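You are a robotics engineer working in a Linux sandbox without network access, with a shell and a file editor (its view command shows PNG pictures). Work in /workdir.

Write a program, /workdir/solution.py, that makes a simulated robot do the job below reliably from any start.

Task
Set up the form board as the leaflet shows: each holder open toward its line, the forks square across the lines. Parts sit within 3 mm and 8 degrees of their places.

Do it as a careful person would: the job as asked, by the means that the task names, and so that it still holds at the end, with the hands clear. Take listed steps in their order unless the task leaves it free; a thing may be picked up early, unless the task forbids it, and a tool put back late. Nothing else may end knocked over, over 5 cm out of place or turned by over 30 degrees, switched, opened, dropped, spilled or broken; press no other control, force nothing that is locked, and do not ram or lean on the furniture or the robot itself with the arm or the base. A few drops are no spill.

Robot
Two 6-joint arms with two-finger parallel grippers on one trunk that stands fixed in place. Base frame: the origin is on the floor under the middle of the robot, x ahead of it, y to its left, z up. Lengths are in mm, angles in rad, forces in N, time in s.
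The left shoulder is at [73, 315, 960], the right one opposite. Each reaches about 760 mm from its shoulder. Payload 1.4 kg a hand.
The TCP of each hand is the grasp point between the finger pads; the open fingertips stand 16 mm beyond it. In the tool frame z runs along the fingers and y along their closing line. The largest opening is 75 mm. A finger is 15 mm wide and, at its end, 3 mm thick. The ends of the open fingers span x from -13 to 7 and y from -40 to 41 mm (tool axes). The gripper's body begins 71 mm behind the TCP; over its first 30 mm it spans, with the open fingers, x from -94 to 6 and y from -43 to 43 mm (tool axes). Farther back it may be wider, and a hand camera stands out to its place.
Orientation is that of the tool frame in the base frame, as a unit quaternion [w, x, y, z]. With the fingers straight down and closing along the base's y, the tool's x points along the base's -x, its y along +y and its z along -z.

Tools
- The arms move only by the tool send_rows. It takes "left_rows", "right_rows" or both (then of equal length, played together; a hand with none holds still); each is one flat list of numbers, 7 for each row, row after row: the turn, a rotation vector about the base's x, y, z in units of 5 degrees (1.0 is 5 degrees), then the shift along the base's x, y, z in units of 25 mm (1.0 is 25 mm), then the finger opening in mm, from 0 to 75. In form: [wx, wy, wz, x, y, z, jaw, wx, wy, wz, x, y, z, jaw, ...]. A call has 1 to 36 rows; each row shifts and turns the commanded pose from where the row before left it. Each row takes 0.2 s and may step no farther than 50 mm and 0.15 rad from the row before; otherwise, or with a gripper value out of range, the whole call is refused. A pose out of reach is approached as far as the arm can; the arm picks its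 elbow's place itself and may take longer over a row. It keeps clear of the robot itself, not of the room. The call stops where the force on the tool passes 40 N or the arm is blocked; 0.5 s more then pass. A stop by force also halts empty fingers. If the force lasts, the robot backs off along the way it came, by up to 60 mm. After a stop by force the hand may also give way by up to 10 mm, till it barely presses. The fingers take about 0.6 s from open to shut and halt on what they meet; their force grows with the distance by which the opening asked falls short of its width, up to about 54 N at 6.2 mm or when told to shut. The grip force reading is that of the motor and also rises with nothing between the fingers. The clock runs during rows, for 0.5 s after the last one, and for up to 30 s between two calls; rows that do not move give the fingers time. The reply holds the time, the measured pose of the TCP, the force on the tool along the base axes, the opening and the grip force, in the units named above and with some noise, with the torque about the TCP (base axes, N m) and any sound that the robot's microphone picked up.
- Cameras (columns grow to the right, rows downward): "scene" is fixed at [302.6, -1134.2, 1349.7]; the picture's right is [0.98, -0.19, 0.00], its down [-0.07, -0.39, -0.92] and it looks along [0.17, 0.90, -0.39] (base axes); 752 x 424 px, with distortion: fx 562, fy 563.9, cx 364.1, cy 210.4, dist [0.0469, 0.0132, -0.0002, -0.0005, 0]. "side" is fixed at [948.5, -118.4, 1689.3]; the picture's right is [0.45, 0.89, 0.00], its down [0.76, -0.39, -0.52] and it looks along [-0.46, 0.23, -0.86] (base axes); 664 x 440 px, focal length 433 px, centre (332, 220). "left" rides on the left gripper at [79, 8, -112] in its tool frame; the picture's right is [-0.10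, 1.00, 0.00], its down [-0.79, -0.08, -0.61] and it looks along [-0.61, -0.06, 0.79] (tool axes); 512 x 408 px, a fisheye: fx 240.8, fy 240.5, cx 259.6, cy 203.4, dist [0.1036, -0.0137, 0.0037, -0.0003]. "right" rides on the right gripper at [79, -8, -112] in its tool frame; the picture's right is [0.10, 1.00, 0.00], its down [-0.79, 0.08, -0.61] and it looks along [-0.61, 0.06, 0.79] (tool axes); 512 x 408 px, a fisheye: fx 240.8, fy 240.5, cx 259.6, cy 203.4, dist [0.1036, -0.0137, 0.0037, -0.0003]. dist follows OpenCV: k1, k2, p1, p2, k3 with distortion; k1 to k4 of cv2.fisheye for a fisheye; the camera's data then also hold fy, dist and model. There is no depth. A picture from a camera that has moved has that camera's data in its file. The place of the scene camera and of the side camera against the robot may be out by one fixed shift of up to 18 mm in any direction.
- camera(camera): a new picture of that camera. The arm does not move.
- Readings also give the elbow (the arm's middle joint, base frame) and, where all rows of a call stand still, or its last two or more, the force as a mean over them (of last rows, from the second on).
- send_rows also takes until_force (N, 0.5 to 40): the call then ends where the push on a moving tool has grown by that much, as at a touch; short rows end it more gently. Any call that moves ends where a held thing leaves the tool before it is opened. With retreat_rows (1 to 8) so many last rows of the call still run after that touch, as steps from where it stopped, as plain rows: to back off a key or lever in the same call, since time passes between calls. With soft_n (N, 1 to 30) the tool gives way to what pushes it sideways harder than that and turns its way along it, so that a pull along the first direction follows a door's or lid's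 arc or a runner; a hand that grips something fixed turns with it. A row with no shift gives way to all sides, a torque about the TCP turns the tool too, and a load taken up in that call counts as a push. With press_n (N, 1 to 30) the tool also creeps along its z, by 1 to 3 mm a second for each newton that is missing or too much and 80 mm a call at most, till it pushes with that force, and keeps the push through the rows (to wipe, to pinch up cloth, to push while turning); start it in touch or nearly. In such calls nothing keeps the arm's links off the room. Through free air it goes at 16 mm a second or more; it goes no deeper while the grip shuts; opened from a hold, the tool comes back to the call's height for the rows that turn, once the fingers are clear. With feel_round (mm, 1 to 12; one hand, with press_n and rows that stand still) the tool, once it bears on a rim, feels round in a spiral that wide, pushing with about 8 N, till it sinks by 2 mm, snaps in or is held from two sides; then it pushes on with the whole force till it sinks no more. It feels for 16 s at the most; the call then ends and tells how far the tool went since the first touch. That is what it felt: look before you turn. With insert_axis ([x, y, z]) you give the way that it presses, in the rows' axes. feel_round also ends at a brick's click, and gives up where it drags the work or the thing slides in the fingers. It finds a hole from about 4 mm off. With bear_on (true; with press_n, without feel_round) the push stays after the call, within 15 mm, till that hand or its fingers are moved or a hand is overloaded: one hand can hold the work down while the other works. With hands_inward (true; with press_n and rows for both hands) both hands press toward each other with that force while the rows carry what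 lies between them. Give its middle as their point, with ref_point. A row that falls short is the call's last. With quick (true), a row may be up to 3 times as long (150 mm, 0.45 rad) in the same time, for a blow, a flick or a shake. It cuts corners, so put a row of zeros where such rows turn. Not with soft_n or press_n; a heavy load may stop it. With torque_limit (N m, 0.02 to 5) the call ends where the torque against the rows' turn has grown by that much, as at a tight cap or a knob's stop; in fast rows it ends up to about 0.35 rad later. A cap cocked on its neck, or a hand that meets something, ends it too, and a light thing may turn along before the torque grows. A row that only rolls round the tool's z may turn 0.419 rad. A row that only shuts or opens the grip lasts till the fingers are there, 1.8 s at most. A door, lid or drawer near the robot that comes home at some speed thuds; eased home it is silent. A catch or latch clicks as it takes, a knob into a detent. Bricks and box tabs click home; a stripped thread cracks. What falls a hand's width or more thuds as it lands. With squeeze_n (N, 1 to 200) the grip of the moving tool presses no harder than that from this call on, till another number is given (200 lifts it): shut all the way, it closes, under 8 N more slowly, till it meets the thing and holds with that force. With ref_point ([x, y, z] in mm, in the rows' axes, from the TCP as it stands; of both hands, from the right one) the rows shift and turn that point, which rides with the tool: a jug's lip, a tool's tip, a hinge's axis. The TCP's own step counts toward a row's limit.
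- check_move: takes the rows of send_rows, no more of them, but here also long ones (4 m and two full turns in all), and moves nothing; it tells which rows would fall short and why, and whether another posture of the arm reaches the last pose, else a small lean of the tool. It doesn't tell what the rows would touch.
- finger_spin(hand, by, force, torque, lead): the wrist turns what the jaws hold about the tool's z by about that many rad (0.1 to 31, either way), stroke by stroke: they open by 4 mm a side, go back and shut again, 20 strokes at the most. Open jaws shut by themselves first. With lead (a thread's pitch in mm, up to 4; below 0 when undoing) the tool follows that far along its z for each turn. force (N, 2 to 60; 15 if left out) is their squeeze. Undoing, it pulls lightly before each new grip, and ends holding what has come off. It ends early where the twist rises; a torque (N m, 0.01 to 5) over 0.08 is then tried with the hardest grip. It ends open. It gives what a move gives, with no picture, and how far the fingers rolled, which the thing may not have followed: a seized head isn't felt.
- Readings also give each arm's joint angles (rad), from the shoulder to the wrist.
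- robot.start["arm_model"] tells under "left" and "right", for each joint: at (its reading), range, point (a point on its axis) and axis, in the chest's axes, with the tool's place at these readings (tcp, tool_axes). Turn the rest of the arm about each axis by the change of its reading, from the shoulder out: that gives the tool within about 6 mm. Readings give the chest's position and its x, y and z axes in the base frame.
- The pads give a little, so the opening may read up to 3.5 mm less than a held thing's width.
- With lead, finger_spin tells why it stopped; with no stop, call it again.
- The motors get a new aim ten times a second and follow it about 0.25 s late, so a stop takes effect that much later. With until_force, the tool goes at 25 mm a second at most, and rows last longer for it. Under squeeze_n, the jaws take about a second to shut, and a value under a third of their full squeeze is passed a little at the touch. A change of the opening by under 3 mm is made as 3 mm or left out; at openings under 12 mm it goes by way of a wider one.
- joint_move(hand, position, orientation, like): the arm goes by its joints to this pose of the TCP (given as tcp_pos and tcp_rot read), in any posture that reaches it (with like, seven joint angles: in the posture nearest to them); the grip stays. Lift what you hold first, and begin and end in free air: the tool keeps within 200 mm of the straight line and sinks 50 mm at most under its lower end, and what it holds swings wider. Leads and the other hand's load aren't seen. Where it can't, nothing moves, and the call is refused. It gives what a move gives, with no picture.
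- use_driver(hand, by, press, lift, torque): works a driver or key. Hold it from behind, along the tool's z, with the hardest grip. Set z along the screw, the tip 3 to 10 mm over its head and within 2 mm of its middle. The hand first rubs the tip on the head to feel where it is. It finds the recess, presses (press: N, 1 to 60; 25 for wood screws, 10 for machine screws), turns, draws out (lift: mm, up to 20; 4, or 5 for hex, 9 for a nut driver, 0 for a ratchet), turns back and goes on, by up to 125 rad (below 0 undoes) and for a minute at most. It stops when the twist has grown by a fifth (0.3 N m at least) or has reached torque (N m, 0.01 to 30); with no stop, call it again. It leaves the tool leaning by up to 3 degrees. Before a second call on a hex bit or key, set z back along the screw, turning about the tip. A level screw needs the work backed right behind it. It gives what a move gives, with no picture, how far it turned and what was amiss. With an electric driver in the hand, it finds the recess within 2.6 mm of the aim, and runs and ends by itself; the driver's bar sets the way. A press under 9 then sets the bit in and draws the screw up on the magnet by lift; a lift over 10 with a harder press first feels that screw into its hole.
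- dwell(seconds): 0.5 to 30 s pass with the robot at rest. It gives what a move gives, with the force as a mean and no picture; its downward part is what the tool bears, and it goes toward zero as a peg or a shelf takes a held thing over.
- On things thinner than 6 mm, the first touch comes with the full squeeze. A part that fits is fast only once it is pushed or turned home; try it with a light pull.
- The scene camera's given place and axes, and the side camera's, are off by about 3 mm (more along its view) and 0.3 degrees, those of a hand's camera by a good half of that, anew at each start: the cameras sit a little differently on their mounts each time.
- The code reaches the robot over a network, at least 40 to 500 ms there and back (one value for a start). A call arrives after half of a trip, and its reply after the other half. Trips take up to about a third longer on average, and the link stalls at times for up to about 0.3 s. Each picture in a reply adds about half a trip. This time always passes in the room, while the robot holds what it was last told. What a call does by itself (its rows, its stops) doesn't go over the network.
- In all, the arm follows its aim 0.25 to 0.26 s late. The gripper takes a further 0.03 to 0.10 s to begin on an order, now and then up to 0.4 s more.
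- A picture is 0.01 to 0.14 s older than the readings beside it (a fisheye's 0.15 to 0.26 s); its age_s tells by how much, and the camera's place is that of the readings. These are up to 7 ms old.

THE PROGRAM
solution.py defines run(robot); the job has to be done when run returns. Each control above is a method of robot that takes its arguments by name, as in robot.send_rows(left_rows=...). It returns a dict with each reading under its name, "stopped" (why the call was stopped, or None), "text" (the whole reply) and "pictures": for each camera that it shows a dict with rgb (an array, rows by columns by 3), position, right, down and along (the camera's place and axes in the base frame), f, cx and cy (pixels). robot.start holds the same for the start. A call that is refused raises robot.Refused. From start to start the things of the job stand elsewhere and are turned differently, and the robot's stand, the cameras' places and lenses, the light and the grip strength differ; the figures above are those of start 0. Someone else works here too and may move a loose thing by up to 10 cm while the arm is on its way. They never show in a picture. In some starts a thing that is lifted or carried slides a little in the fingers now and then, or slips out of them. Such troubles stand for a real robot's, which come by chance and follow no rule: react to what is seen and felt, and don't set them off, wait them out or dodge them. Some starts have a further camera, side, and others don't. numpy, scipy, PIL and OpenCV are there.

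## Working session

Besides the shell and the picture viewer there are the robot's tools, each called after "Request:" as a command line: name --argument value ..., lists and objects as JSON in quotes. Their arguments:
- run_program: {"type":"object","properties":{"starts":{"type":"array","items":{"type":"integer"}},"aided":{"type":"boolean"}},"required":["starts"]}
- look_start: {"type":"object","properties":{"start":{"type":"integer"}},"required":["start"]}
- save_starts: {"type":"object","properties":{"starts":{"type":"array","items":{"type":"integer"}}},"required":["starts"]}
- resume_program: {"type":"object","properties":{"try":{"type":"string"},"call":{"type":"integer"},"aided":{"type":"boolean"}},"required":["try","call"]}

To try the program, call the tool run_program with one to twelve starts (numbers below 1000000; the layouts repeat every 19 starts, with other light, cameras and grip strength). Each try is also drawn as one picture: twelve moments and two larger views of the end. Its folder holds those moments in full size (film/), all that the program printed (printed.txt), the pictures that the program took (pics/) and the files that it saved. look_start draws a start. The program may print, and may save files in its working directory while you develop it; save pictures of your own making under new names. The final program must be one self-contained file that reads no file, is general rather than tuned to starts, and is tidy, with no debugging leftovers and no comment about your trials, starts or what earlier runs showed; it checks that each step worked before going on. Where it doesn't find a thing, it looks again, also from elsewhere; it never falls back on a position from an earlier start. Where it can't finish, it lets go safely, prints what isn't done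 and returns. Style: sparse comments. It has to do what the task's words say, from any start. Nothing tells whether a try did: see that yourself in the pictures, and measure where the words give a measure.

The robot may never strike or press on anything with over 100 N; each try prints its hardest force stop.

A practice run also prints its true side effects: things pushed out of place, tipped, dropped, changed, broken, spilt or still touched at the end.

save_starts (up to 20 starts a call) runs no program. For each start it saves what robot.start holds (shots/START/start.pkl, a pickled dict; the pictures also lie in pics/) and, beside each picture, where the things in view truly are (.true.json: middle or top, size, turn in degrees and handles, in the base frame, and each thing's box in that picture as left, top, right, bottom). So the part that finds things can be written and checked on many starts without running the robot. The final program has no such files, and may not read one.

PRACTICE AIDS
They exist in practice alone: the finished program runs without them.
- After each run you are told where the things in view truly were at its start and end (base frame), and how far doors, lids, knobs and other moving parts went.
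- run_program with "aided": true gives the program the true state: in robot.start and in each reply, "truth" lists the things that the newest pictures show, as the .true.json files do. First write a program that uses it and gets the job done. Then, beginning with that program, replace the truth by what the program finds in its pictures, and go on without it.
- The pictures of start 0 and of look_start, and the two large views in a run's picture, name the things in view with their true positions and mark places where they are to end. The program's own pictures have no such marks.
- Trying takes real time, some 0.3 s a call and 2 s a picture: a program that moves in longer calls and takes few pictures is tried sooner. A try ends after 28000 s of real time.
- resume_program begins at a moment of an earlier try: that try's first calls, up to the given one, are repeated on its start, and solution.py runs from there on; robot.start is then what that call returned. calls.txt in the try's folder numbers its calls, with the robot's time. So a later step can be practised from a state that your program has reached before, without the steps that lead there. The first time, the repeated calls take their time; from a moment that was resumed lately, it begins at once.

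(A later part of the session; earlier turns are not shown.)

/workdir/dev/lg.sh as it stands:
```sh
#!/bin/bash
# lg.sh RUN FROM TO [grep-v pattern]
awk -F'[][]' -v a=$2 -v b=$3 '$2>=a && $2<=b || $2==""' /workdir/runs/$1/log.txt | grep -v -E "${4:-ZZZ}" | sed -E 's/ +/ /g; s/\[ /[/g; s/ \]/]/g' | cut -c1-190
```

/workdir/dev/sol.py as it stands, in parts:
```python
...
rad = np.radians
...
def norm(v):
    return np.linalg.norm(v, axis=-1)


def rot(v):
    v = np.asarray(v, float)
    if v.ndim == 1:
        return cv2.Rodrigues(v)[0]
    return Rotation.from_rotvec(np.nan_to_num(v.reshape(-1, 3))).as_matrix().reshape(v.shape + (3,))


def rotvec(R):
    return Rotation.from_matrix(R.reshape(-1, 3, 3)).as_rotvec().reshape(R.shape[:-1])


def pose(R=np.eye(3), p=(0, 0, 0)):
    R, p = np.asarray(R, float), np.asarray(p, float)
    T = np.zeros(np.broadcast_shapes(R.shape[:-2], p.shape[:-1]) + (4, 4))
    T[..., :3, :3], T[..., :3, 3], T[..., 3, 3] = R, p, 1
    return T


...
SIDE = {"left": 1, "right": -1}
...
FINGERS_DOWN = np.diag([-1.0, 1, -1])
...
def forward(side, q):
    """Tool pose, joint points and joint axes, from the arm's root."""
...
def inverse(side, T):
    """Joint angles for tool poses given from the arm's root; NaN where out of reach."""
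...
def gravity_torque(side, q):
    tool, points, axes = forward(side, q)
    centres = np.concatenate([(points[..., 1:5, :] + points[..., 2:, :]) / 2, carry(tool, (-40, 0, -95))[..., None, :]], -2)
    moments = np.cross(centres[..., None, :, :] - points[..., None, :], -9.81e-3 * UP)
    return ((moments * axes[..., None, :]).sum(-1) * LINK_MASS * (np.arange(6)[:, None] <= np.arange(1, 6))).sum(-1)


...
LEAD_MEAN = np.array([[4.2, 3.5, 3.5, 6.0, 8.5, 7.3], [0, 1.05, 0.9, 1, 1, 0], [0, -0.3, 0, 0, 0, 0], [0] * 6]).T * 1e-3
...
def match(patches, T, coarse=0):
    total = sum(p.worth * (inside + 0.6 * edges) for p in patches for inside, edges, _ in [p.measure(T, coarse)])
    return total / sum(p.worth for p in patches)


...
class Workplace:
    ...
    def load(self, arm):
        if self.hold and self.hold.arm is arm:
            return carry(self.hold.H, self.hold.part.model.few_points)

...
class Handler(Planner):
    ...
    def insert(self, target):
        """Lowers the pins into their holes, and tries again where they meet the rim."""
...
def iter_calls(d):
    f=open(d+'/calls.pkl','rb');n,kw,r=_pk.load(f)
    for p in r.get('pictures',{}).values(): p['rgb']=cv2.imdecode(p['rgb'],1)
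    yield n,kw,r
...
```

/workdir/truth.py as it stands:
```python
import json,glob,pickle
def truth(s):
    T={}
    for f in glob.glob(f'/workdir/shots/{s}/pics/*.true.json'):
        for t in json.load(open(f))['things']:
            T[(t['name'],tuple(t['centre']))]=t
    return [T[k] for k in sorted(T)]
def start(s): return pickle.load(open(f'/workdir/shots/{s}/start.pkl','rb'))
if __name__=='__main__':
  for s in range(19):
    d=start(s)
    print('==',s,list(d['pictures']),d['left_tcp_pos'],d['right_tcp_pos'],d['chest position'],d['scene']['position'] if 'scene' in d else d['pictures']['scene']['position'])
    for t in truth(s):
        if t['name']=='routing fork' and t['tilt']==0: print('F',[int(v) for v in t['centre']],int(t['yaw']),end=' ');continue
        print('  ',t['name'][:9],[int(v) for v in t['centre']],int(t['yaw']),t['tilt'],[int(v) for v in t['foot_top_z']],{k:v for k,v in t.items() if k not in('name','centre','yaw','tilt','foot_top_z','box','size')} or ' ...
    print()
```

```bash
cd /workdir && dev/lg.sh 011_start19 36 90 'review' | cut -c1-150; dev/lg.sh 011_start19 310 362 'review'| cut -c1-150;  dev/lg.sh 011_start19 395 448 'review'| cut -c1-150
```

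```text
[36] === red [-21 -438 6] tilt 0 right cost 4.1 tool tilt 0 grasp at [-9. 0. 16.] dir [0. 0. -1.] y [-0. -1. 0.] RELAY [-90. -202. 0.] t 100 cpu 18
[39] before pick red [-21.3 -438.1 6.1] tilt 0 yaw 154.2 [1.1 0.9 0.57 0.25] err [-0.3 -0.1 -0.1] tilt 0/0 dyaw 0.2 
[40] at grasp [0.12 -0.35 -0.09 -0.41 -0.24 -1.48] opening 58
[41] gripped 35.6 of 35.6
[42] hold fresh w 35.6 change [-0.1 -0.9 -0. -0.6 0.2 -0.3] [0.87 0.43 0.97] reg 0.1 err [0.8 -0.2 0.1] tilt 1/0 dyaw 0.3
[45] hold later w 35.6 change [0.1 -1.2 0.2 -0.1 0.1 0.2] [0.9 0.38 0.99] reg 0.0 err [-0.4 -0.4 -0.9] tilt 1/1 dyaw -0.2
[49] over [0.81 0.72 3.27]
[50] first [0.97 1. 11.84] [-1.1 -0.2 3.2]
[51] hold REST w 35.6 change [-0.1 1. -0.1 0.4 0. -0.6] [0.92 0.39 0.99] reg 0.1 err [-0.4 -0.8 -0.1] tilt 1/2 dyaw -0.1
[56] over [0.2 -0.22 2.88]
[57] first [-0.44 0.04 4.99] [0.3 0.4 1.4]
[58] home [0.23 -0. 0.25] [-1.5 -0.3 4.]
[61] released red [-89.9 -201.9 12.1] tilt 0 yaw -90.0 [1.24 0.82 0.52 0.25] err [0.1 0.1 -0.1] tilt 0/0 dyaw -0.0 
[61] === red [-89 -201 12] tilt 0 left cost 0.5 tool tilt 22 grasp at [-9. 0. 16.] dir [0.4 0. -0.9] y [0. 1. 0.] DIRECT [0. 200. 0.] t 148 cpu 20
[64] before pick red [-89.8 -201.9 11.8] tilt 0 yaw -90.1 [1.07 0.78 0.48 0.25] err [0.2 0.1 -0.4] tilt 0/0 dyaw -0.1 
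[67] at grasp [-0.07 0.08 0.06 0.58 -0.3 1.] opening 58
[68] gripped 35.3 of 35.6
[69] hold fresh w 35.3 change [-0.2 -0.4 0.1 -0.5 0.1 -0.5] [0.62 0.33 0.89] reg 0.1 err [-0.5 -0.3 0.7] tilt 1/1 dyaw -0.2
[72] hold later w 35.3 change [-0.3 1.9 0.1 0.2 0.2 0.2] [0.61 0.27 0.96] reg 0.1 err [-0. 0.6 0.9] tilt 2/0 dyaw 0.1
[76] over [0.34 1.35 2.53]
[77] first [0.33 0.99 10.32] [-0.5 0.7 1.5]
[78] hold later w 35.3 change [-0.1 1.1 0.1 0.2 0. 0.2] [0.6 0.25 0.91] reg 0.2 err [-0. 1.1 0.1] tilt 1/2 dyaw 0.1
[83] over [-0.89 1.02 1.96]
[84] first [-0.07 1.19 5.27] [0.6 0.7 1.7]
[85] home [0.22 1.51 1.61] [-1.3 0.5 4.1]
[86] home [0.62 1.57 1.57] [3.3 2.4 5.8]
[87] home [0.85 1.59 1.65] [-0.9 0.6 8.7]
[90] released red [0.1 200. 11.4] tilt 0 yaw -89.8 [0.99 0.64 0.38 0.25] err [0.1 -1. -0.8] tilt 0/0 dyaw -0.8 SITS
[90] === blue [73 -432 5] tilt 0 right cost 5.9 tool tilt 38 grasp at [9. 0. 16.] dir [-0.6 0. -0.8] y [-0. -1. 0.] RELAY [80. -200. 0.] t 205 cpu 22
[312] before pick orange [-182.1 31.9 22.1] tilt 0 yaw 18.7 [0.82 0.66 0.38 0.25] err [-0.1 -0.1 -0.3] tilt 0/0 dyaw 0.0 
[313] at grasp [-0.23 -0.17 -0.1 0.27 0.59 -1.4] opening 42
[314] gripped 11.5 of 13
[315] hold fresh w 11.5 change [0.2 -0.5 0.1 -0.6 0.2 -0.5] [0.39 0.18 0.89] reg 0.3 err [-0.2 -0.8 -1.2] tilt 1/0 dyaw 0.0
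[319] hold later w 11.5 change [0.1 0.1 0.1 -0.3 0. 0.6] [0.38 0.14 0.89] reg 0.7 err [-0.6 -0.2 -2.] tilt 0/1 dyaw 0.0
[323] over [-0.52 0.77 3.65]
[324] first [0.25 1.88 11.83] [-0.5 -0.7 3.5]
[325] hold REST w 11.5 change [-0.1 2. 0. 1.1 -0. -0.3] [0.36 0.18 0.76] reg 0.2 err [0.2 -0.6 -0.7] tilt 2/1 dyaw 0.0
[330] over [-0.07 2.17 5.01]
[331] first [1.27 0.58 12.37] [0.7 0.4 2.5]
[332] hold REST w 11.5 change [-0.1 1.5 -0. 0.6 0.1 0.4] [0.3 0.17 0.79] reg 0.5 err [1.7 -1.3 -1.7] tilt 2/1 dyaw 0.0
[337] over [-3.98 1.44 2.95]
[338] first [-3.09 2.53 13.66] [-0.7 -0.7 3.6]
[339] hold REST w 11.5 change [-0. 0.2 -0. -0.1 -0. 0.4] [0.31 0.15 0.79] reg 0.1 err [1.1 -1.5 -2.2] tilt 0/3 dyaw 0.0
[344] over [1.05 0.56 5.17]
[345] first [2.32 -0.74 11.59] [-0.1 -0.2 2.2]
[346] hold REST w 11.5 change [-0. 0.2 0. 0.7 -0. -0.8] [0.29 0.17 0.79] reg 0.4 err [1.6 -1.3 -0.6] tilt 1/3 dyaw 0.0
[351] over [-5.4 2.45 5.27]
[352] first [-4.71 1. 14.23] [-4. -3.4 3.]
[353] hold REST w 11.5 change [-0. 0.1 0. -0.5 0. 0.7] [0.28 0.16 0.79] reg 0.4 err [2. -1.4 -2.] tilt 1/3 dyaw 0.0
[358] over [2.27 -1.32 3.62]
[359] first [4.6 -0.78 12.29] [-2.8 -2.4 1.9]
[360] hold REST w 11.5 change [-0.1 -1.3 -0. 0.3 0.1 -1.3] [0.33 0.19 0.77] reg 0.4 err [0.7 -0.6 -0.3] tilt 1/3 dyaw 0.0
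[362] replanned [29. -108. 0.] 0.5955790251137872
[396] before pick orange [-178.1 328.7 22.2] tilt 0 yaw 64.1 [0.91 0.64 0.42 0.25] err [-0.1 0.7 -0.2] tilt 0/0 dyaw 0.0 
[399] at grasp [-0.22 0.12 0.07 -4.18 -1.14 1.8] opening 42
[400] gripped 11.5 of 13
[401] hold fresh w 11.5 change [0.2 -0. 0.1 -0.1 0.2 -0.2] [0.4 0.25 0.77] reg 0.3 err [-0.2 0.6 -0.2] tilt 1/1 dyaw 0.0
[405] hold later w 11.5 change [-0.3 0.9 -0.2 -0.4 0.2 1.] [0.39 0.21 0.76] reg 0.2 err [0.9 -0.4 -2.9] tilt 1/0 dyaw 0.0
[409] over [1.03 0.68 1.06]
[410] first [6.25 -3.4 12.47] [0.8 -0.7 3.1]
[411] hold REST w 11.5 change [0.2 -1.2 0.1 0.5 0. -1.] [0.38 0.21 0.77] reg 0.2 err [0.2 -0.9 -1.9] tilt 2/2 dyaw 0.0
[416] over [0.55 1.41 1.93]
[417] first [1.97 0.83 12.61] [-2.3 2.4 3.5]
[418] hold REST w 11.5 change [-0.1 0.6 -0. -0. -0.1 -0.1] [0.38 0.22 0.76] reg 0.2 err [0.7 -0.9 -1.3] tilt 1/1 dyaw 0.0
[423] over [-1.45 0.36 1.21]
[424] first [1.38 -2.04 12.36] [-2.4 2.4 3.7]
[425] hold REST w 11.5 change [0. -0.2 0. 0.2 -0. -0.4] [0.4 0.18 0.77] reg 0.3 err [-0.1 -0.4 -0.4] tilt 1/1 dyaw 0.0
[430] over [3.59 4.31 1.34]
[431] first [5.51 2.23 14.29] [-0.5 0.8 3.3]
[432] hold REST w 11.5 change [0. 0.1 -0. -0.4 -0.1 0.8] [0.39 0.23 0.77] reg 0.8 err [0.2 -0.5 -1.1] tilt 1/1 dyaw 0.0
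[437] over [-2.71 -0.82 1.03]
[438] first [-1.27 -2.99 13.16] [-1.3 2. 2.]
[439] hold REST w 11.5 change [0.1 0.1 0. 0.1 -0.1 -0.1] [0.39 0.21 0.77] reg 0.4 err [0.5 -0.4 -1.3] tilt 1/1 dyaw 0.0
[444] over [4.29 4.82 -0.03]
[445] first [6.84 3.47 13.22] [-3. 2.8 3.4]
[446] hold REST w 11.5 change [0.1 0. 0. -0.1 -0.1 0.2] [0.39 0.22 0.77] reg 0.2 err [0.5 -0.3 -2.2] tilt 1/1 dyaw 0.0
[448] replanned [-27. -12. 0.] 0.7659600714976987
```

```bash
cd /workdir/dev && cat > jd.py <<'EOF'
from sol import *
import pickle,os
def joint_data(d):
    """per motion call: arm, aims (rows x 6), q before, q after, clock, call no, width"""
    f=f'../runs/{d}/jd.pkl'
    if os.path.exists(f): return pickle.load(open(f,'rb'))
    fh=open(f'../runs/{d}/calls.pkl','rb');C=[]
    while True:
        try: n,kw,r=pickle.load(fh)
        except Exception: break
        r.pop('pictures',None);r.pop('truth',None);C.append((n,kw,r))
    Q=lambda r,h:np.delete(np.array(r[h+'_joint angles'],float),2)
    q={h:Q(C[0][2],h) for h in SIDE};T={h:forward(SIDE[h],q[h])[0] for h in SIDE};out=[];t=0
    for i,(n,kw,r) in enumerate(C[1:],1):
        if n=='camera': continue
        for h in SIDE:
            if h+'_rows' in kw:
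                A=[]
                for row in np.reshape(kw[h+'_rows'],(-1,7)):
                    T[h]=pose(rot(row[:3]*rad(5))@T[h][:3,:3],T[h][:3,3]+25*row[3:6]);A.append(inverse(SIDE[h],T[h]))
                out.append(dict(h=h,aims=np.array(A),q0=q[h],q=Q(r,h),t0=t,t=r['clock'],i=i,w=r[h+'_gripper_width'],stop=r['stopped'],force=r[h+'_contact_force'],text=r['text']))
                if r['stopped']: T[h]=forward(SIDE[h],Q(r,h))[0]
            elif kw.get('hand')==h:
                T[h]=forward(SIDE[h],q[h])[0];out.append(dict(h=h,aims=q[h][None],q0=q[h],q=Q(r,h),t0=t,t=r['clock'],i=i,w=r[h+'_gripper_width'],stop='JM',force=r[h+'_contact_force'],text=r['text']))
        q={h:Q(r,h) for h in SIDE};t=r['clock']
    pickle.dump(out,open(f,'wb'));return out
if __name__=='__main__':
    import sys
    D=joint_data(sys.argv[1]);prev={}
    for c in D:
        if int(sys.argv[2])<=c['i']<=int(sys.argv[3]) and c['h'] in prev:
            f=lambda x:' '.join('%4.0f'%v for v in x*1e3)
            print(c['i'],c['h'][0],'%2d'%len(c['aims']),'daim',f(c['aims'][-1]-prev[c['h']]),'| dq',f(c['q']-c['q0']),'| lag',f(c['aims'][-1]-c['q']),c['stop'] or '')
        prev[c['h']]=c['aims'][-1]
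EOF
python3 jd.py 011_start19 396 440; python3 jd.py 011_start19 150 166; python3 - <<'EOF'
from jd import *
for c in joint_data('011_start19'):
    if c['stop']: print(c['text'][:700])
EOF
```

```text
397 l  9 daim   -2  166   48 -202   -8   -3 | dq   -6  142   42 -176   -2   -5 | lag    1  -12   31  -21   -2   -3 
398 l  2 daim    8  -29   -1    1   -9    2 | dq    4   -2    7  -11   -1    0 | lag    5  -39   23  -10  -10   -0 
399 l  2 daim    4    0   -0   -0    5    1 | dq    3    0   -2    2    0    0 | lag    6  -39   25  -12   -5    1 
400 l  5 daim   -2   17  -14    7    2    1 | dq   -1    0   -9    0    0    0 | lag    4  -22   20   -5   -3    1 
402 l  6 daim  -10  -54  -40   82    4    3 | dq   -4  -35  -37   77    1    2 | lag   -2  -41   17    0    0    2 
403 l 36 daim 1424  276 -555    2  837 -1952 | dq 1416  217 -513  -23  829 -1955 | lag    6   17  -25   25    8    6 
404 l  1 daim    0    0    0    0    0    0 | dq    0    0    2    0    0    0 | lag    6   17  -27   25    8    6 
406 l  5 daim   -9   27    5  -31  -34   -8 | dq   -7   26   -3  -28  -19  -11 | lag    4   18  -19   22   -7    9 
407 l  2 daim   -1   -2  -13   16    4    7 | dq    0    7  -13   18    2    6 | lag    2    9  -19   21   -6   10 
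408 l  2 daim   -1   -8   -0   -0    3   -4 | dq   -2   -2    2   -4    0    0 | lag    4    4  -21   24   -3    6 
409 l  2 daim    4   -5   -0    0    1   -2 | dq    3    0    0    0    0   -4 | lag    5   -1  -21   25   -1    8 
410 l  4 daim    3   34    8  -45   -1    7 | dq    2    3    4  -38    3    4 | lag    6   30  -17   18   -5   11 
412 l  4 daim  -14  -66    2    8   -3  -18 | dq   -7  -19    5    0   -1   -6 | lag   -0  -17  -20   26   -7   -1 
413 l  6 daim   18   52    7   13   26   23 | dq    9   14    9   14   17    9 | lag    9   21  -23   26    1   13 
414 l  2 daim    2   -1  -12   16   -1   -6 | dq    0    0   -2    7    0   -2 | lag   11   20  -33   35    1   10 
415 l  2 daim    0    0   -0   -0   -0   -4 | dq    0    2   -5    7    0    0 | lag   11   18  -28   28    0    6 
416 l  2 daim   -0    0    0    0   -0   -2 | dq    2    0    0    1    0    0 | lag    9   18  -28   27    0    4 
417 l  4 daim   -2   22    6  -44    9   12 | dq    1    9    0  -15    7    4 | lag    6   31  -22   -2    3   12 
419 l  4 daim  -14  -68    6   31   -9  -17 | dq   -8  -19   12    1   -3   -5 | lag    1  -19  -28   27   -3   -1 
420 l  4 daim   16   44    5   -3  -18   18 | dq    7    5    0    4  -11    3 | lag   10   20  -22   20  -11   14 
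421 l  2 daim    2   -2  -13   16   -0   -6 | dq    1    0   -4    7    0    0 | lag   11   18  -31   30  -11    8 
422 l  2 daim    0   -0    0   -0    0   -3 | dq    2    0    0    0    0   -3 | lag    9   18  -31   30  -11    8 
423 l  2 daim   -0    0   -0   -0   -0    9 | dq    0    0    2   -2   -2    1 | lag    9   18  -33   32   -9   15 
424 l  4 daim   -2   22    7  -44   10    1 | dq    0    5    2  -24    2    0 | lag    7   35  -29   12   -0   16 
426 l  4 daim  -14  -73   13   16    2  -24 | dq   -9  -23    5    1    0   -5 | lag    2  -15  -20   27    1   -2 
427 l  5 daim    2   56   -9    4    3    2 | dq    0   23   -3    9    5  -10 | lag    3   18  -26   22   -1   10 
428 l  2 daim   -9   -2  -13   16    0    7 | dq   -8    2   -9    9    0    3 | lag    2   14  -30   29   -1   14 
429 l  2 daim   10   -0    0    0    0   -6 | dq    3    0   -5    2    0   -2 | lag    9   14  -25   27   -0   10 
430 l  2 daim    3    0   -0   -0    0    6 | dq    2    0    0    1    0    0 | lag   10   14  -25   26   -0   16 
431 l  4 daim    0   22    7  -44   -7    1 | dq    2    3    1  -17    4    4 | lag    8   34  -20   -1  -11   13 
433 l  4 daim  -16  -70    4   28   12  -20 | dq   -7  -17   11   -2    2   -7 | lag   -1  -20  -26   29   -2    0 
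434 l  5 daim   31   40   19   -1  -17   32 | dq   21    5    7   12   -4   21 | lag    9   15  -14   16  -15   12 
435 l  2 daim    2   -2  -14   16    0   -5 | dq    3   -2    3    0    0   -2 | lag    8   15  -31   32  -15    9 
436 l  2 daim   -0    0   -0   -0   -0   -4 | dq    0    0    0    0    0    0 | lag    8   15  -31   32  -15    5 
437 l  2 daim    0    0    0    0    0   -2 | dq    0    0    0    0    0    0 | lag    8   15  -31   32  -15    3 
438 l  4 daim   -9   22    7  -44   -0   11 | dq   -3    4   -1  -15   -2    2 | lag    2   33  -23    3  -13   12 
440 l  4 daim    1  -70    8   24   23  -18 | dq   -2  -28   19   -7    2   -7 | lag    5   -9  -34   34    8    1 
150 r  2 daim   -2   -5    0    3   -1   -1 | dq    0    0    0    0    0    0 | lag    1   -3   14   -4    1    0 
151 r  5 daim   -1   -2   -7    2   -0   -0 | dq   -2   -2    0    0    0   -2 | lag    2   -3    7   -2    1    2 
153 r  6 daim   -6  -62  -42   74    2    2 | dq   -4  -39  -26   70    0    0 | lag    0  -27   -8    2    3    4 
154 r 25 daim  242 -505  888  -25 -1006 -1672 | dq   25  -92   50   89 -106 -178 | lag  217 -439  829 -113 -897 -1490 stopped in row 5 (right hand): the held thing left the tool; the commanded pose is now the measured one
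155 r  6 daim -224  389 -892  197  900 1493 | dq   -5  -33  -50   79    0    0 | lag   -2  -18  -12    6    3    3 
156 r  1 daim    2   18   12   -6   -3   -3 | dq    0    0    0    0    0    0 | lag    0    0    0    0    0    0 JM
158 r 20 daim -290  -93  363 -158 -1102 -1413 | dq -287  -77  356 -159 -1089 -1401 | lag   -3  -16    7    1  -13  -12 
160 r  9 daim    4  137   50 -164   -3   15 | dq    2  106   50 -157   -2    7 | lag   -1   15    7   -6  -14   -3 
161 r  2 daim    0   -1   -3    3    1    1 | dq    0    0    0    0   -2    0 | lag   -1   13    4   -3  -12   -2 
162 r  2 daim    0    0   -2    1    6    1 | dq   -2    0    0    0    0    0 | lag    1   13    2   -2   -6   -1 
163 r  5 daim   -1  -10   -1    1    3    0 | dq    0    0    2   -9    0    1 | lag    0    4   -1    8   -3   -2 
165 r  7 daim    6 -100  -25   88    7   -4 | dq    6  -73  -16   91    5    0 | lag    0  -23  -10    5   -0   -6 
166 r 29 daim  345 -259  577  -24  218 2855 | dq  342 -269  562  -16  217 2840 | lag    3  -13    5   -3    1    9 
clock: 344.4
left_tcp_pos: [258.4, 559.3, 1000.0]
left_tcp_rot: [0.112, -0.429, 0.895, 0.053]
left_contact_force: [-0.6, -1.0, -0.2]
left_moment: [-0.01, 0.04, 0.01]
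left_gripper_width: 48.2
left_grip_force: 0.0
left_joint angles: [-0.918, 0.15, 0.0, 1.571, 1.175, 1.566, -0.021]
left_elbow: [96.2, 346.9, 1220.9]
right_tcp_pos: [628.4, -262.4, 831.4]
right_tcp_rot: [0.29, 0.121, 0.947, -0.073]
right_contact_force: [-0.7, 0.0, -0.7]
right_moment: [0.03, 0.0, -0.03]
right_gripper_width: 0.0
right_grip_force: 42.0
right_joint angles: [0.124, 0.953, 0.0, 1.087, 0.553, 1.845, 0.3]
right_elbow: [293.1, -270.8, 1113.1]
right joints allow a turn about the tool's z of: [1.745, -2.443]
chest position: 
clock: 347.6
left_tcp_pos: [258.4, 559.3, 1000.0]
left_tcp_rot: [0.112, -0.429, 0.895, 0.053]
left_contact_force: [-0.3, 0.0, 0.5]
left_moment: [0.01, -0.02, -0.01]
left_gripper_width: 48.2
left_grip_force: 0.0
left_joint angles: [-0.918, 0.15, 0.0, 1.571, 1.175, 1.566, -0.021]
left_elbow: [96.2, 346.9, 1220.9]
right_tcp_pos: [628.5, -264.4, 859.1]
right_tcp_rot: [0.292, 0.123, 0.946, -0.072]
right_contact_force: [8.8, 0.9, 1.0]
right_moment: [-0.01, 0.07, -0.02]
right_gripper_width: 0.0
right_grip_force: 41.0
right_joint angles: [0.119, 0.92, 0.0, 1.037, 0.632, 1.845, 0.3]
right_elbow: [288.1, -273.2, 1120.1]
chest position: [-0.0, 0.1, 960.1]
chest axes: [[1.0, 0.0, 0.0], [0.0, 1.0, 0.0], 
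```

```bash
cd /workdir/dev && cat > z1.py <<'EOF'
from jd import *
import sys
sys.path.insert(0,'..')
from truth import start
for d in ['011_start19','011_start21']:
  st=next(iter_calls('../runs/'+d))[2]
  for h in SIDE:
    s=SIDE[h];D=[c for c in joint_data(d) if c['h']==h]
    k=[i for i,c in enumerate(D) if c['stop']]
    for D in ([D[:k[0]],D[k[1]+1:]] if k else [D]):
        q=np.array([c['q'] for c in D]);aim=np.array([c['aims'][-1] for c in D])
        last=np.array([c['aims'][-1]-(c['aims'][-6] if len(c['aims'])>6 else c['aims'][-1]) for c in D])
        use=(np.abs(last)>.03);way=np.sign(last);tau=gravity_torque(s,q);Ta=forward(s,aim)[0]
        def res(x,off=1):
            a=inverse(s,pose(Ta[:,:3,:3]@rot(x[:3]*off),Ta[:,:3,3]+x[3:6]*off))
            p=x[6:].reshape(3,6)
            return ((a-q)*1e3-way*(p[0]+p[1]*np.abs(tau))-p[2]*tau)
        r=least_squares(lambda x:np.r_[np.nan_to_num(res(x)[use]),x[12:]*.3],np.zeros(24),loss='soft_l1',f_scale=3,x_scale=np.r_[[.01]*3,[3]*3,[3]*18])
        R=res(r.x);print(d,h,len(D),'off deg',np.degrees(r.x[:3]),'mm',r.x[3:6],'rms',np.array([R[use[:,j],j].std() for j in range(6)]))
        print('   fr',r.x[6:12],'per Nm',r.x[12:18],'load',r.x[18:24])
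    q0=np.delete(np.array(st[h+'_joint angles'],float),2);T=forward(s,q0)[0]
    w,x,y,z=st[h+'_tcp_rot'];R=Rotation.from_quat([x,y,z,w]).as_matrix()
    print('   start tcp',st[h+'_tcp_pos'],'fk-read',T[:3,3]+np.array(st['chest position']).round()+(60,300*s,0)-st[h+'_tcp_pos'],np.degrees(rotvec(R.T@T[:3,:3])),'to down',np.degrees(rotvec(T[:3,:3].T@FINGERS_DOWN)))
EOF
python3 z1.py
```

```text
011_start19 left 404 off deg [-0.23  0.22  0.07] mm [ 0.64  2.63 -1.56] rms [ 2.41  7.5  10.17  5.57  2.27  3.97]
   fr [ 4.98  3.3  -7.31  7.38 10.97  9.11] per Nm [-0.    1.02  2.9   2.67  7.78  0.05] load [-0.   -0.6   0.38  0.67  2.76 -1.61]
   start tcp [199.3, 524.7, 1003.7] fk-read [ 0.16 -0.14 -0.26] [-0.03  0.09  0.06] to down [0.37 0.14 0.29]
011_start19 right 51 off deg [-0.02  0.02  0.07] mm [ 1.03 -0.3  -1.89] rms [2.6  1.31 1.77 1.43 0.82 1.79]
   fr [ 4.45 19.4  43.76  1.42 10.04  8.13] per Nm [ 0.   -0.56 -6.91  4.64  3.48 -0.21] load [-0.    0.64  0.83 -9.56 -3.48 -0.05]
011_start19 right 417 off deg [ 0.1  -0.01  0.11] mm [-0.91  0.99  1.16] rms [1.27 4.02 7.4  5.19 1.26 3.23]
   fr [ 2.55 -2.25  8.95  5.03  8.46  8.98] per Nm [-0.    1.8   0.18  5.79  3.53 -0.42] load [-0.   -0.51 -0.01 -5.85 -6.57  1.21]
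   start tcp [270.2, -27.4, 960.5] fk-read [-0.18 -0.17  0.13] [ 0.04 -0.04  0.06] to down [ 0.54 -0.19  0.4 ]
011_start21 left 272 off deg [ 0.16 -0.04 -0.07] mm [-0.64  1.34 -0.23] rms [2.66 3.27 7.36 5.76 2.87 3.27]
   fr [ 3.26  7.62 18.92  9.04  8.61  8.84] per Nm [ 0.    0.88 -1.68 -0.55  0.51 -0.34] load [-0.   -0.12 -0.43 -6.62 -2.79  0.55]
   start tcp [164.3, 536.0, 1006.3] fk-read [0.01 0.29 0.05] [ 0.03 -0.13  0.11] to down [ 1.   -0.33  0.12]
011_start21 right 139 off deg [-0.06 -0.12 -0.05] mm [ 0.18 -0.37  0.37] rms [1.76 2.73 3.36 5.24 1.44 3.39]
   fr [ 5.49  6.22 13.14  7.92 10.25  8.1 ] per Nm [ 0.    0.79 -1.19  3.88 -0.34 -0.1 ] load [-0.   -0.46 -0.34 -2.78 -0.33 -0.57]
   start tcp [272.0, -1.3, 960.4] fk-read [ 0.12  0.16 -0.01] [ 0.   -0.06 -0.  ] to down [ 0.57 -0.17  0.35]
```

```bash
cd /workdir/dev && cat > z2.py <<'EOF'
from jd import *
import sys,re,collections
import matplotlib
EOF
python3 -c "import matplotlib" 2>&1; cat > z2.py <<'EOF'
from jd import *
import sys,re,collections
d,h=sys.argv[1:3];s=SIDE[h];D=[c for c in joint_data(d) if c['h']==h]
keys=collections.Counter(re.sub(r'[-\d.]+','#',l)[:110] for c in D for l in c['text'].split('\n') if not re.match(r'(left|right)_|chest|clock',l));print(keys)
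for c in D[:int(sys.argv[3])]:
    if len(c['aims'])>10:
        w=np.sign(c['aims'][-1]-c['aims'][-5]);q=c['q'];tau=gravity_torque(s,q)
        a=c['aims'][-1]-w*(LEAD_MEAN[:,0]+LEAD_MEAN[:,1]*abs(tau))-LEAD_MEAN[:,2]*tau
        A,B=forward(s,a)[0],forward(s,q)[0]
        print(c['i'],len(c['aims']),'%.1f'%(c['t']-c['t0']-.2*len(c['aims'])),q,'lag',((a-q)*1e3).astype(int),'mm',(A-B)[:3,3].round().astype(int),'mrad',(rotvec(B[:3,:3].T@A[:3,:3])*1e3).astype(int),c['w'])
EOF
python3 z2.py 011_start19 left 260
```

```text
Traceback (most recent call last):
  File "<string>", line 1, in <module>
    import matplotlib
ModuleNotFoundError: No module named 'matplotlib'
Counter({"left joints allow a turn about the tool's z of: [#, #]": 404})
1 15 1.4 [-0.92  0.15  1.57  1.18  1.56 -0.02] lag [ 0 -2  1 -3  5  8] mm [0 1 1] mrad [-4 -5 -7] 75.0
19 17 0.8 [-0.11  0.79  1.07  1.16  1.29  0.07] lag [ 0  1  0  3  0 -2] mm [-1  0 -1] mrad [-1  5  1] 75.0
21 11 1.5 [0.18 0.72 1.21 1.03 1.5  0.16] lag [ 1 -3  8 -8  0 -2] mm [ 0  0 -1] mrad [ 0 -3  3] 75.0
23 18 1.7 [-0.19  0.32  1.81  0.49  2.02 -1.36] lag [ 0 -1  1 -3  5  1] mm [0 1 1] mrad [-4  5 -2] 75.0
25 12 1.6 [-0.06  0.3   1.52  1.07  1.86 -0.77] lag [0 3 0 2 0 0] mm [ 0  0 -1] mrad [3 4 1] 75.0
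27 20 1.6 [-0.53  0.55  1.35  0.85  1.55  0.29] lag [-1  1  0 -2  0  0] mm [0 1 0] mrad [ 0 -1 -1] 75.0
29 15 1.7 [-0.48  0.11  1.93  0.97  1.41 -0.55] lag [ 0  6 -6  3  2 -1] mm [1 1 0] mrad [0 4 0] 75.0
31 13 1.7 [-0.39  0.51  1.38  0.75  1.37  0.12] lag [ 0  6 -5  0  1  1] mm [ 1  0 -1] mrad [-1  1 -1] 75.0
33 15 2.1 [ 0.07  0.7   1.09  0.73  1.69 -0.35] lag [ 2 -1  4  1  0  0] mm [-1 -1 -1] mrad [2 3 2] 75.0
35 13 13.1 [ 0.09  0.68  1.02  1.37  1.7  -0.06] lag [ 0  7 -3  3 -3  2] mm [ 0 -1 -2] mrad [ 3  7 -1] 75.0
37 17 2.7 [-0.91  0.15  1.57  1.17  1.57 -0.01] lag [-2  1  0  0  0 -6] mm [-1  1 -1] mrad [0 1 3] 75.0
63 27 0.8 [ 0.8   1.06  0.82  0.99  1.32 -0.77] lag [ 0  0  1  4  1 -1] mm [-1  1 -1] mrad [4 5 0] 58.0
71 18 0.9 [-0.06  0.87  1.24  1.11  1.22 -1.67] lag [ 0 -1 -7  7 -3 -2] mm [1 0 2] mrad [-1 -3  2] 35.3
91 27 2.0 [-0.92  0.15  1.57  1.18  1.57 -0.01] lag [ 0  0 -2 -1 -5  0] mm [1 0 1] mrad [ 5 -4 -1] 48.4
112 28 0.9 [ 0.63  1.25  0.64  0.49  1.49 -0.14] lag [ 0  6 -5  9  0  1] mm [-1  1 -3] mrad [ 1 10 -2] 57.4
120 17 1.3 [ 0.2   0.63  1.64  0.83  1.35 -1.17] lag [ -1   4 -15  11  -1  -4] mm [2 0 2] mrad [ 1 -1  2] 35.3
122 19 1.7 [-0.01  0.61  1.88  0.51  0.86 -1.31] lag [ -6   3 -10   6 -19  -9] mm [2 0 2] mrad [  0 -18   4] 35.3
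134 19 1.0 [0.26 1.07 0.92 0.69 1.73 0.19] lag [ 0  0 -9 -5  2  1] mm [ 4 -1  4] mrad [  1 -14  -3] 35.3
145 22 1.8 [-0.92  0.15  1.57  1.17  1.57 -0.02] lag [ 0  3 -8  2  0  5] mm [1 1 1] mrad [ 0 -1 -5] 48.2
211 20 0.9 [-0.02  0.39  2.28  0.29  0.97  1.95] lag [ 11 -14   8 -11   2  19] mm [ 0 -3  3] mrad [ 7  2 -1] 57.1
219 30 1.0 [ 0.62  1.14  0.96  0.18  1.48 -0.12] lag [  3   0 -11  -2  -6   0] mm [ 1 -5  5] mrad [  6 -14   3] 35.3
251 19 2.3 [ 0.34  0.21  2.25  0.71  1.46 -1.61] lag [10 -1 -8 17  4  6] mm [-1 -2  2] mrad [8 4 3] 45.4
259 29 0.9 [0.35 1.03 0.92 1.17 1.74 1.09] lag [  6 -10  12  -8   0   7] mm [-1 -3  2] mrad [ 7 -3 -1] 22.4
291 15 2.2 [-0.1   0.99  0.95  0.98  1.57 -0.14] lag [  2 -11  13  -9   0   3] mm [ 0 -2  2] mrad [ 0 -7  0] 46.5
299 19 0.8 [ 0.76  0.95  1.04  0.92  1.44 -0.56] lag [ 0 -1 -4  0 -4 -2] mm [ 0 -2  2] mrad [ 0 -7  4] 22.7
310 26 3.1 [-0.92  0.17  1.56  1.18  1.58 -0.01] lag [  0 -14   4   1  -7   0] mm [ 0 -2  3] mrad [ 7 -8  0] 36.7
376 22 0.9 [-0.41  0.86  1.33  1.2   2.1  -1.18] lag [  1 -11   7   0  -4   4] mm [ 0 -2  2] mrad [-1 -5 -3] 41.7
384 30 1.0 [-0.03  1.04  1.07  1.1   1.09  1.5 ] lag [  5 -15  25 -21  -3   5] mm [-1 -3  1] mrad [7 2 4] 11.5
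395 16 2.5 [-0.68  0.77  1.51  1.32  1.29  0.59] lag [  1 -19  18  -1  -4   2] mm [-2 -3  4] mrad [4 0 0] 42.6
403 36 0.9 [ 0.74  1.09  1.    1.19  2.12 -1.36] lag [  1   4 -32  31   0  -1] mm [ 1 -2  6] mrad [1 0 4] 11.5
449 13 0.9 [ 0.72  0.75  1.65  0.58  2.08 -1.98] lag [  6   3 -16  19   4   0] mm [ 0 -3  2] mrad [3 1 9] 11.5
488 30 2.3 [-0.41  1.18  0.75  0.36  1.29 -0.28] lag [  0 -22  31  -1   0   2] mm [-4 -1  2] mrad [ 0  6 -4] 42.3
496 24 0.9 [ 0.74  0.6   1.99 -0.17  2.16  0.47] lag [ 1 -8  1 -2  3 -2] mm [ 1 -1  4] mrad [ 1 -8 -2] 14.8
507 18 2.8 [-0.2   1.09  0.68  1.29  1.58 -0.22] lag [  1 -16  21  -1  -3   3] mm [-2 -2  3] mrad [ 3  1 -1] 34.7
515 16 0.9 [0.38 0.73 1.51 0.85 1.71 0.88] lag [  9 -13   4   5   0  11] mm [-2 -4  4] mrad [ 3 -3 -2] 12.9
```

```bash
cd /workdir/dev && head -c 900 ../runs/011_start19/calls.txt; cat > z3.py <<'EOF'
from jd import *
import sys
d,h='011_start19','left';s=SIDE[h]
fh=open(f'../runs/{d}/calls.pkl','rb');C=[]
while True:
    try: n,kw,r=pickle.load(fh)
    except Exception: break
    r.pop('pictures',None);r.pop('truth',None);C.append((n,kw,r))
Q=lambda r:np.delete(np.array(r[h+'_joint angles'],float),2)
for name,f in [('exact',lambda r:r),('r2',lambda r:r.round(2)),('r3',lambda r:r.round(3)),('mm1',lambda r:np.r_[r[:3],(r[3:]*25).round(1)/25])]+[('dead%.2f'%t,lambda r,t=t:r*(norm(r[3:6]*25)>t)) for t in (.05,.2,.5)]:
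    T=forward(s,Q(C[0][2]))[0];E=[]
    for i,(n,kw,r) in enumerate(C):
        if h+'_rows' in kw:
            A=[]
            for row in np.reshape(kw[h+'_rows'],(-1,7)):
                row=f(row[:6]);T=pose(rot(row[:3]*rad(5))@T[:3,:3],T[:3,3]+25*row[3:6]);A.append(T)
            if len(A)>10:
                A=inverse(s,np.array(A));w=np.sign(A[-1]-A[-5]);q=Q(r);tau=gravity_torque(s,q)
                a=A[-1]-w*(LEAD_MEAN[:,0]+LEAD_MEAN[:,1]*abs(tau))-LEAD_MEAN[:,2]*tau
                E.append((forward(s,a)[0]-forward(s,q)[0])[:3,3])
    E=np.array(E);print(name,np.sqrt(np.nanmean(E**2,0)),[np.nanmean(x,0).round().astype(int).tolist() for x in np.array_split(E,8)])
EOF
python3 z3.py
```

```text
1 4.4 s send_rows
2 7.9 s send_rows
3 8.2 s camera
4 11.6 s send_rows
5 12.0 s camera
6 15.8 s send_rows
7 16.2 s camera
8 21.4 s send_rows
9 21.8 s camera
10 25.4 s send_rows
11 25.8 s camera
12 29.9 s send_rows
13 30.2 s camera
14 34.5 s send_rows
15 34.9 s camera
16 39.5 s send_rows
17 39.9 s camera
18 46.9 s send_rows
19 51.1 s send_rows
20 51.5 s camera
21 54.8 s send_rows
22 55.1 s camera
23 60.1 s send_rows
24 60.4 s camera
25 64.1 s send_rows
26 64.4 s camera
27 69.7 s send_rows
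28 70.1 s camera
29 74.4 s send_rows
30 74.8 s camera
31 78.7 s send_rows
32 79.2 s camera
33 83.8 s send_rows
34 84.2 s camera
35 99.5 s send_rows
36 99.8 s camera
37 105.6 s send_rows
38 109.9 s send_rows
39 110.2 s camera
40 113.1 s send_rows
41 115.0 s send_rows
42 115.3 s camera
43 117.7 s send_rows
44 123.5 s send_rows
45 123.8 s camera
46 126.4 s send_rows
47 127.6 s send_rows
48 128.9 s send_rows
exact [1.74 2.52 2.8 ] [[0, 0, 0], [1, 0, 0], [0, -2, 2], [-1, -2, 3], [-1, -3, 3], [-1, -3, 2], [-2, -3, 2], [-2, -3, 1]]
r2 [1.87 4.18 5.73] [[-1, 1, -1], [-1, 1, 0], [0, -2, 3], [0, -3, 6], [0, -4, 8], [2, -5, 7], [3, -6, 7], [2, -7, 6]]
r3 [1.7  2.37 3.18] [[0, 0, 0], [1, 0, 0], [0, -2, 2], [-1, -2, 3], [-1, -3, 5], [-1, -3, 2], [-1, -3, 2], [-2, -3, 1]]
mm1 [1.61 2.26 2.93] [[0, 0, 0], [0, 0, 0], [0, -2, 2], [-1, -2, 2], [0, -2, 4], [-1, -2, 2], [-2, -3, 2], [-2, -3, 2]]
dead0.05 [1.75 2.59 3.2 ] [[0, 0, 0], [1, 0, 0], [0, -2, 2], [-1, -2, 3], [-1, -3, 5], [-1, -3, 2], [-2, -3, 2], [-2, -3, 1]]
dead0.20 [1.93 2.49 4.27] [[0, 0, 0], [0, 0, 0], [0, -2, 2], [-2, -2, 4], [-1, -3, 4], [-1, -3, 5], [-2, -3, 2], [-2, -3, 1]]
dead0.50 [2.08 2.76 4.75] [[0, 0, 0], [0, 0, 0], [-1, -2, 3], [-2, -2, 4], [-2, -4, 3], [-1, -4, 6], [-2, -3, 3], [-2, -3, 3]]
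```

```bash
cd /workdir/dev && python3 z2.py 011_start21 left 400 | cut -d']' -f2- | awk 'NR>8'; python3 z2.py 011_start19 right 500 | cut -d']' -f2- | awk 'NR>8 && NR%2'
```

```text
 lag [ 4  6 -4  0  2  1] mm [ 1 -1 -1] mrad [-2  2  3] 75.0
 lag [ 0 -1  0 -4 -5  2] mm [1 0 1] mrad [ 5 -6 -1] 75.0
 lag [ 1  4 -7 10  3 -1] mm [-1  0  0] mrad [1 8 3] 58.0
 lag [ 0 -1  0 -4  0 -4] mm [1 0 1] mrad [-5 -1  3] 35.2
 lag [ 5 -1 -1  0  6  3] mm [1 0 1] mrad [-5 -3  2] 48.2
 lag [ 0  6  6 -1 -2  0] mm [-3  1 -5] mrad [11  1 -4] 57.2
 lag [  2   6 -16   4   4   2] mm [ 2 -2  2] mrad [ 0 -7 -2] 35.2
 lag [ 8  5 -2 -4  6  8] mm [ 3  0 -1] mrad [-4 -1  0] 48.2
 lag [ 1  6 -6 -1  1  2] mm [ 2  1 -1] mrad [-2  0  0] 45.2
 lag [-4  4 -8 -3  4 -4] mm [4 1 0] mrad [-8  3  0] 22.4
 lag [  6   0   3 -12   0  10] mm [ 3 -3 -1] mrad [-5 -4 -1] 46.4
 lag [ -1  12 -14   1   2  -3] mm [ 2 -1 -2] mrad [-2  0  2] 22.4
 lag [ 7 -2  0 -1 -6  1] mm [ 3 -2  1] mrad [ 8 -3  5] 36.4
 lag [ 4  3 -4 -1 -4  3] mm [ 2 -1  0] mrad [0 5 1] 42.4
 lag [  1  10 -21  16  -1  -3] mm [ 1 -1  0] mrad [-5  2  2] 11.4
 lag [ 3  6 -8 -9 -2  0] mm [ 4 -2 -1] mrad [-10  -1   6] 42.4
 lag [-3  5 -9 -5  4 -7] mm [ 3 -1  0] mrad [-3  4 -2] 11.6
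 lag [-3  5 -1 -9  1  6] mm [ 2  2 -2] mrad [-6  1 -9] 32.4
 lag [-1  4 -7 -6  6 -7] mm [ 2 -2  1] mrad [-2  8  0] 11.4
 lag [ 8 -8  8 -4  4  6] mm [ 1 -2  0] mrad [-2 -3  1] 32.4
 lag [ 6  6 -7  1  2  5] mm [ 1 -3 -1] mrad [0 0 0] 35.4
 lag [  2  29 -62  31   6   0] mm [ 2 -2  1] mrad [-4  4  2] 12.8
 lag [  2   8 -18  10   9   3] mm [ 2 -2  1] mrad [-1 -8 -1] 12.8
 lag [  0   7 -17  11   4 -11] mm [ 2 -1  1] mrad [-2 -3 12] 12.8
 lag [  5   8 -12   1   2   1] mm [ 3 -2  0] mrad [-1 -2  4] 35.8
 lag [  2  13 -28  13  -6   0] mm [ 1 -3  1] mrad [0 6 1] 12.8
 lag [  3   4 -24   9  -3  -1] mm [ 4 -3  4] mrad [-5 -5  9] 12.8
 lag [  3  13 -25   7  -2  -1] mm [ 3 -3  0] mrad [-3 -3  5] 12.8
 lag [ 8 -2 -6  2 -7  9] mm [-1 -6  3] mrad [-1 -9  0] 25.8
 lag [  4  12 -21  14  -5   5] mm [ 0 -3  0] mrad [-7  4 -1] 35.8
 lag [  0  19 -28  15   3   6] mm [ 1  0 -2] mrad [-4 -5 -5] 20.8
 lag [ 5 -8  7  0  5  4] mm [ 0 -2  1] mrad [-4  0  0] 20.8
 lag [ 8  6 -7  0  0  6] mm [ 2 -4 -1] mrad [0 0 1] 35.8
 lag [  4  10 -18   6   0   6] mm [ 1 -3  0] mrad [ 0  0 -2] 12.8
 lag [ 7  2 -7  0  7  8] mm [ 2 -3  1] mrad [-5 -3  0] 35.8
 lag [  4  21 -39  18   2   6] mm [ 1 -4  0] mrad [ 0 -1 -3] 12.8
 lag [ 4  1  1  3 -1  6] mm [-1 -3 -1] mrad [ 3  7 -2] 35.8
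 lag [ -3  10 -19   0   1  -1] mm [ 4 -2  0] mrad [ 4 -6 -4] 12.8
 lag [  5   7 -16  10   4   5] mm [ 0 -3  1] mrad [-2  0  0] 75.0
 lag [  4  14 -25  15   6   5] mm [ 1 -2  0] mrad [-7  0  0] 75.0
 lag [ 7 -9 11  0  5  9] mm [ 0 -4  0] mrad [-3  1 -2] 75.0
 lag [ 0 -3  2 -4 -1  1] mm [0 0 1] mrad [ 4 -2  3] 75.0
 lag [ 3  2 -5  8  1 -2] mm [-1  1  1] mrad [ 2  4 -6] 58.0
 lag [0 0 0 1 6 1] mm [-1  0  0] mrad [6 1 0] 48.4
 lag [ 0 -1 -1  0  6  4] mm [1 0 2] mrad [ 0 -6  5] 35.3
 lag [-6  0  0  1 -2 -5] mm [-2 -1  0] mrad [0 1 0] 48.2
 lag [  212  -452   820  -106  -888 -1496] mm [-206  155  -10] mrad [-1117  -163 -1507] 0.0
 lag [ 0  2 -1  3 -8  2] mm [0 1 1] mrad [3 7 4] 35.3
 lag [ -5  -1   8 -13  -4   0] mm [ 1 -1  0] mrad [-6  5  4] 35.6
 lag [ -4  -2   6 -18   0   0] mm [3 0 2] mrad [ -2 -11  10] 23.2
 lag [-3 -4  7  0  1 -1] mm [ 1 -2  0] mrad [ 1 -1  3] 42.3
 lag [ 0  7  1 -7 -5 -4] mm [ 0  0 -4] mrad [ 2  4 -3] 11.5
 lag [-3  0  3  5  2 -1] mm [ 1 -3 -2] mrad [-2  8  3] 36.4
 lag [ -4  -4  11 -17   0  -8] mm [ 2 -2  0] mrad [-2 -7  0] 12.6
 lag [ -4 -27  59 -20   0  -3] mm [ 0 -5 -2] mrad [ 0 12  1] 35.8
 lag [  1   0   0  -3  -5 -12] mm [0 1 0] mrad [ -6  -2 -13] 25.8
 lag [-3  5 -2 -2 -3 -9] mm [ 2 -1 -2] mrad [ 0 -1 -6] 12.9
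 lag [-2  5 -6 -1 -5 -7] mm [2 0 0] mrad [-1 -5 -6] 12.9
 lag [-7  6  2 -9 -7 -9] mm [ 1 -2 -2] mrad [-3  2 -3] 74.8
 lag [ -5   9  -6   1  -5 -12] mm [ 2 -1 -1] mrad [-1  3 -7] 74.8
 lag [-5  7 -5  8  0 -6] mm [ 1 -4 -3] mrad [-2  8  0] 35.8
 lag [-4  2  3 -6 -1 -6] mm [ 2 -2 -2] mrad [ 0  0 -1] 75.0
 lag [ -6   5   1 -13   0  -7] mm [ 3 -2 -2] mrad [-5 -4 -1] 75.0
```

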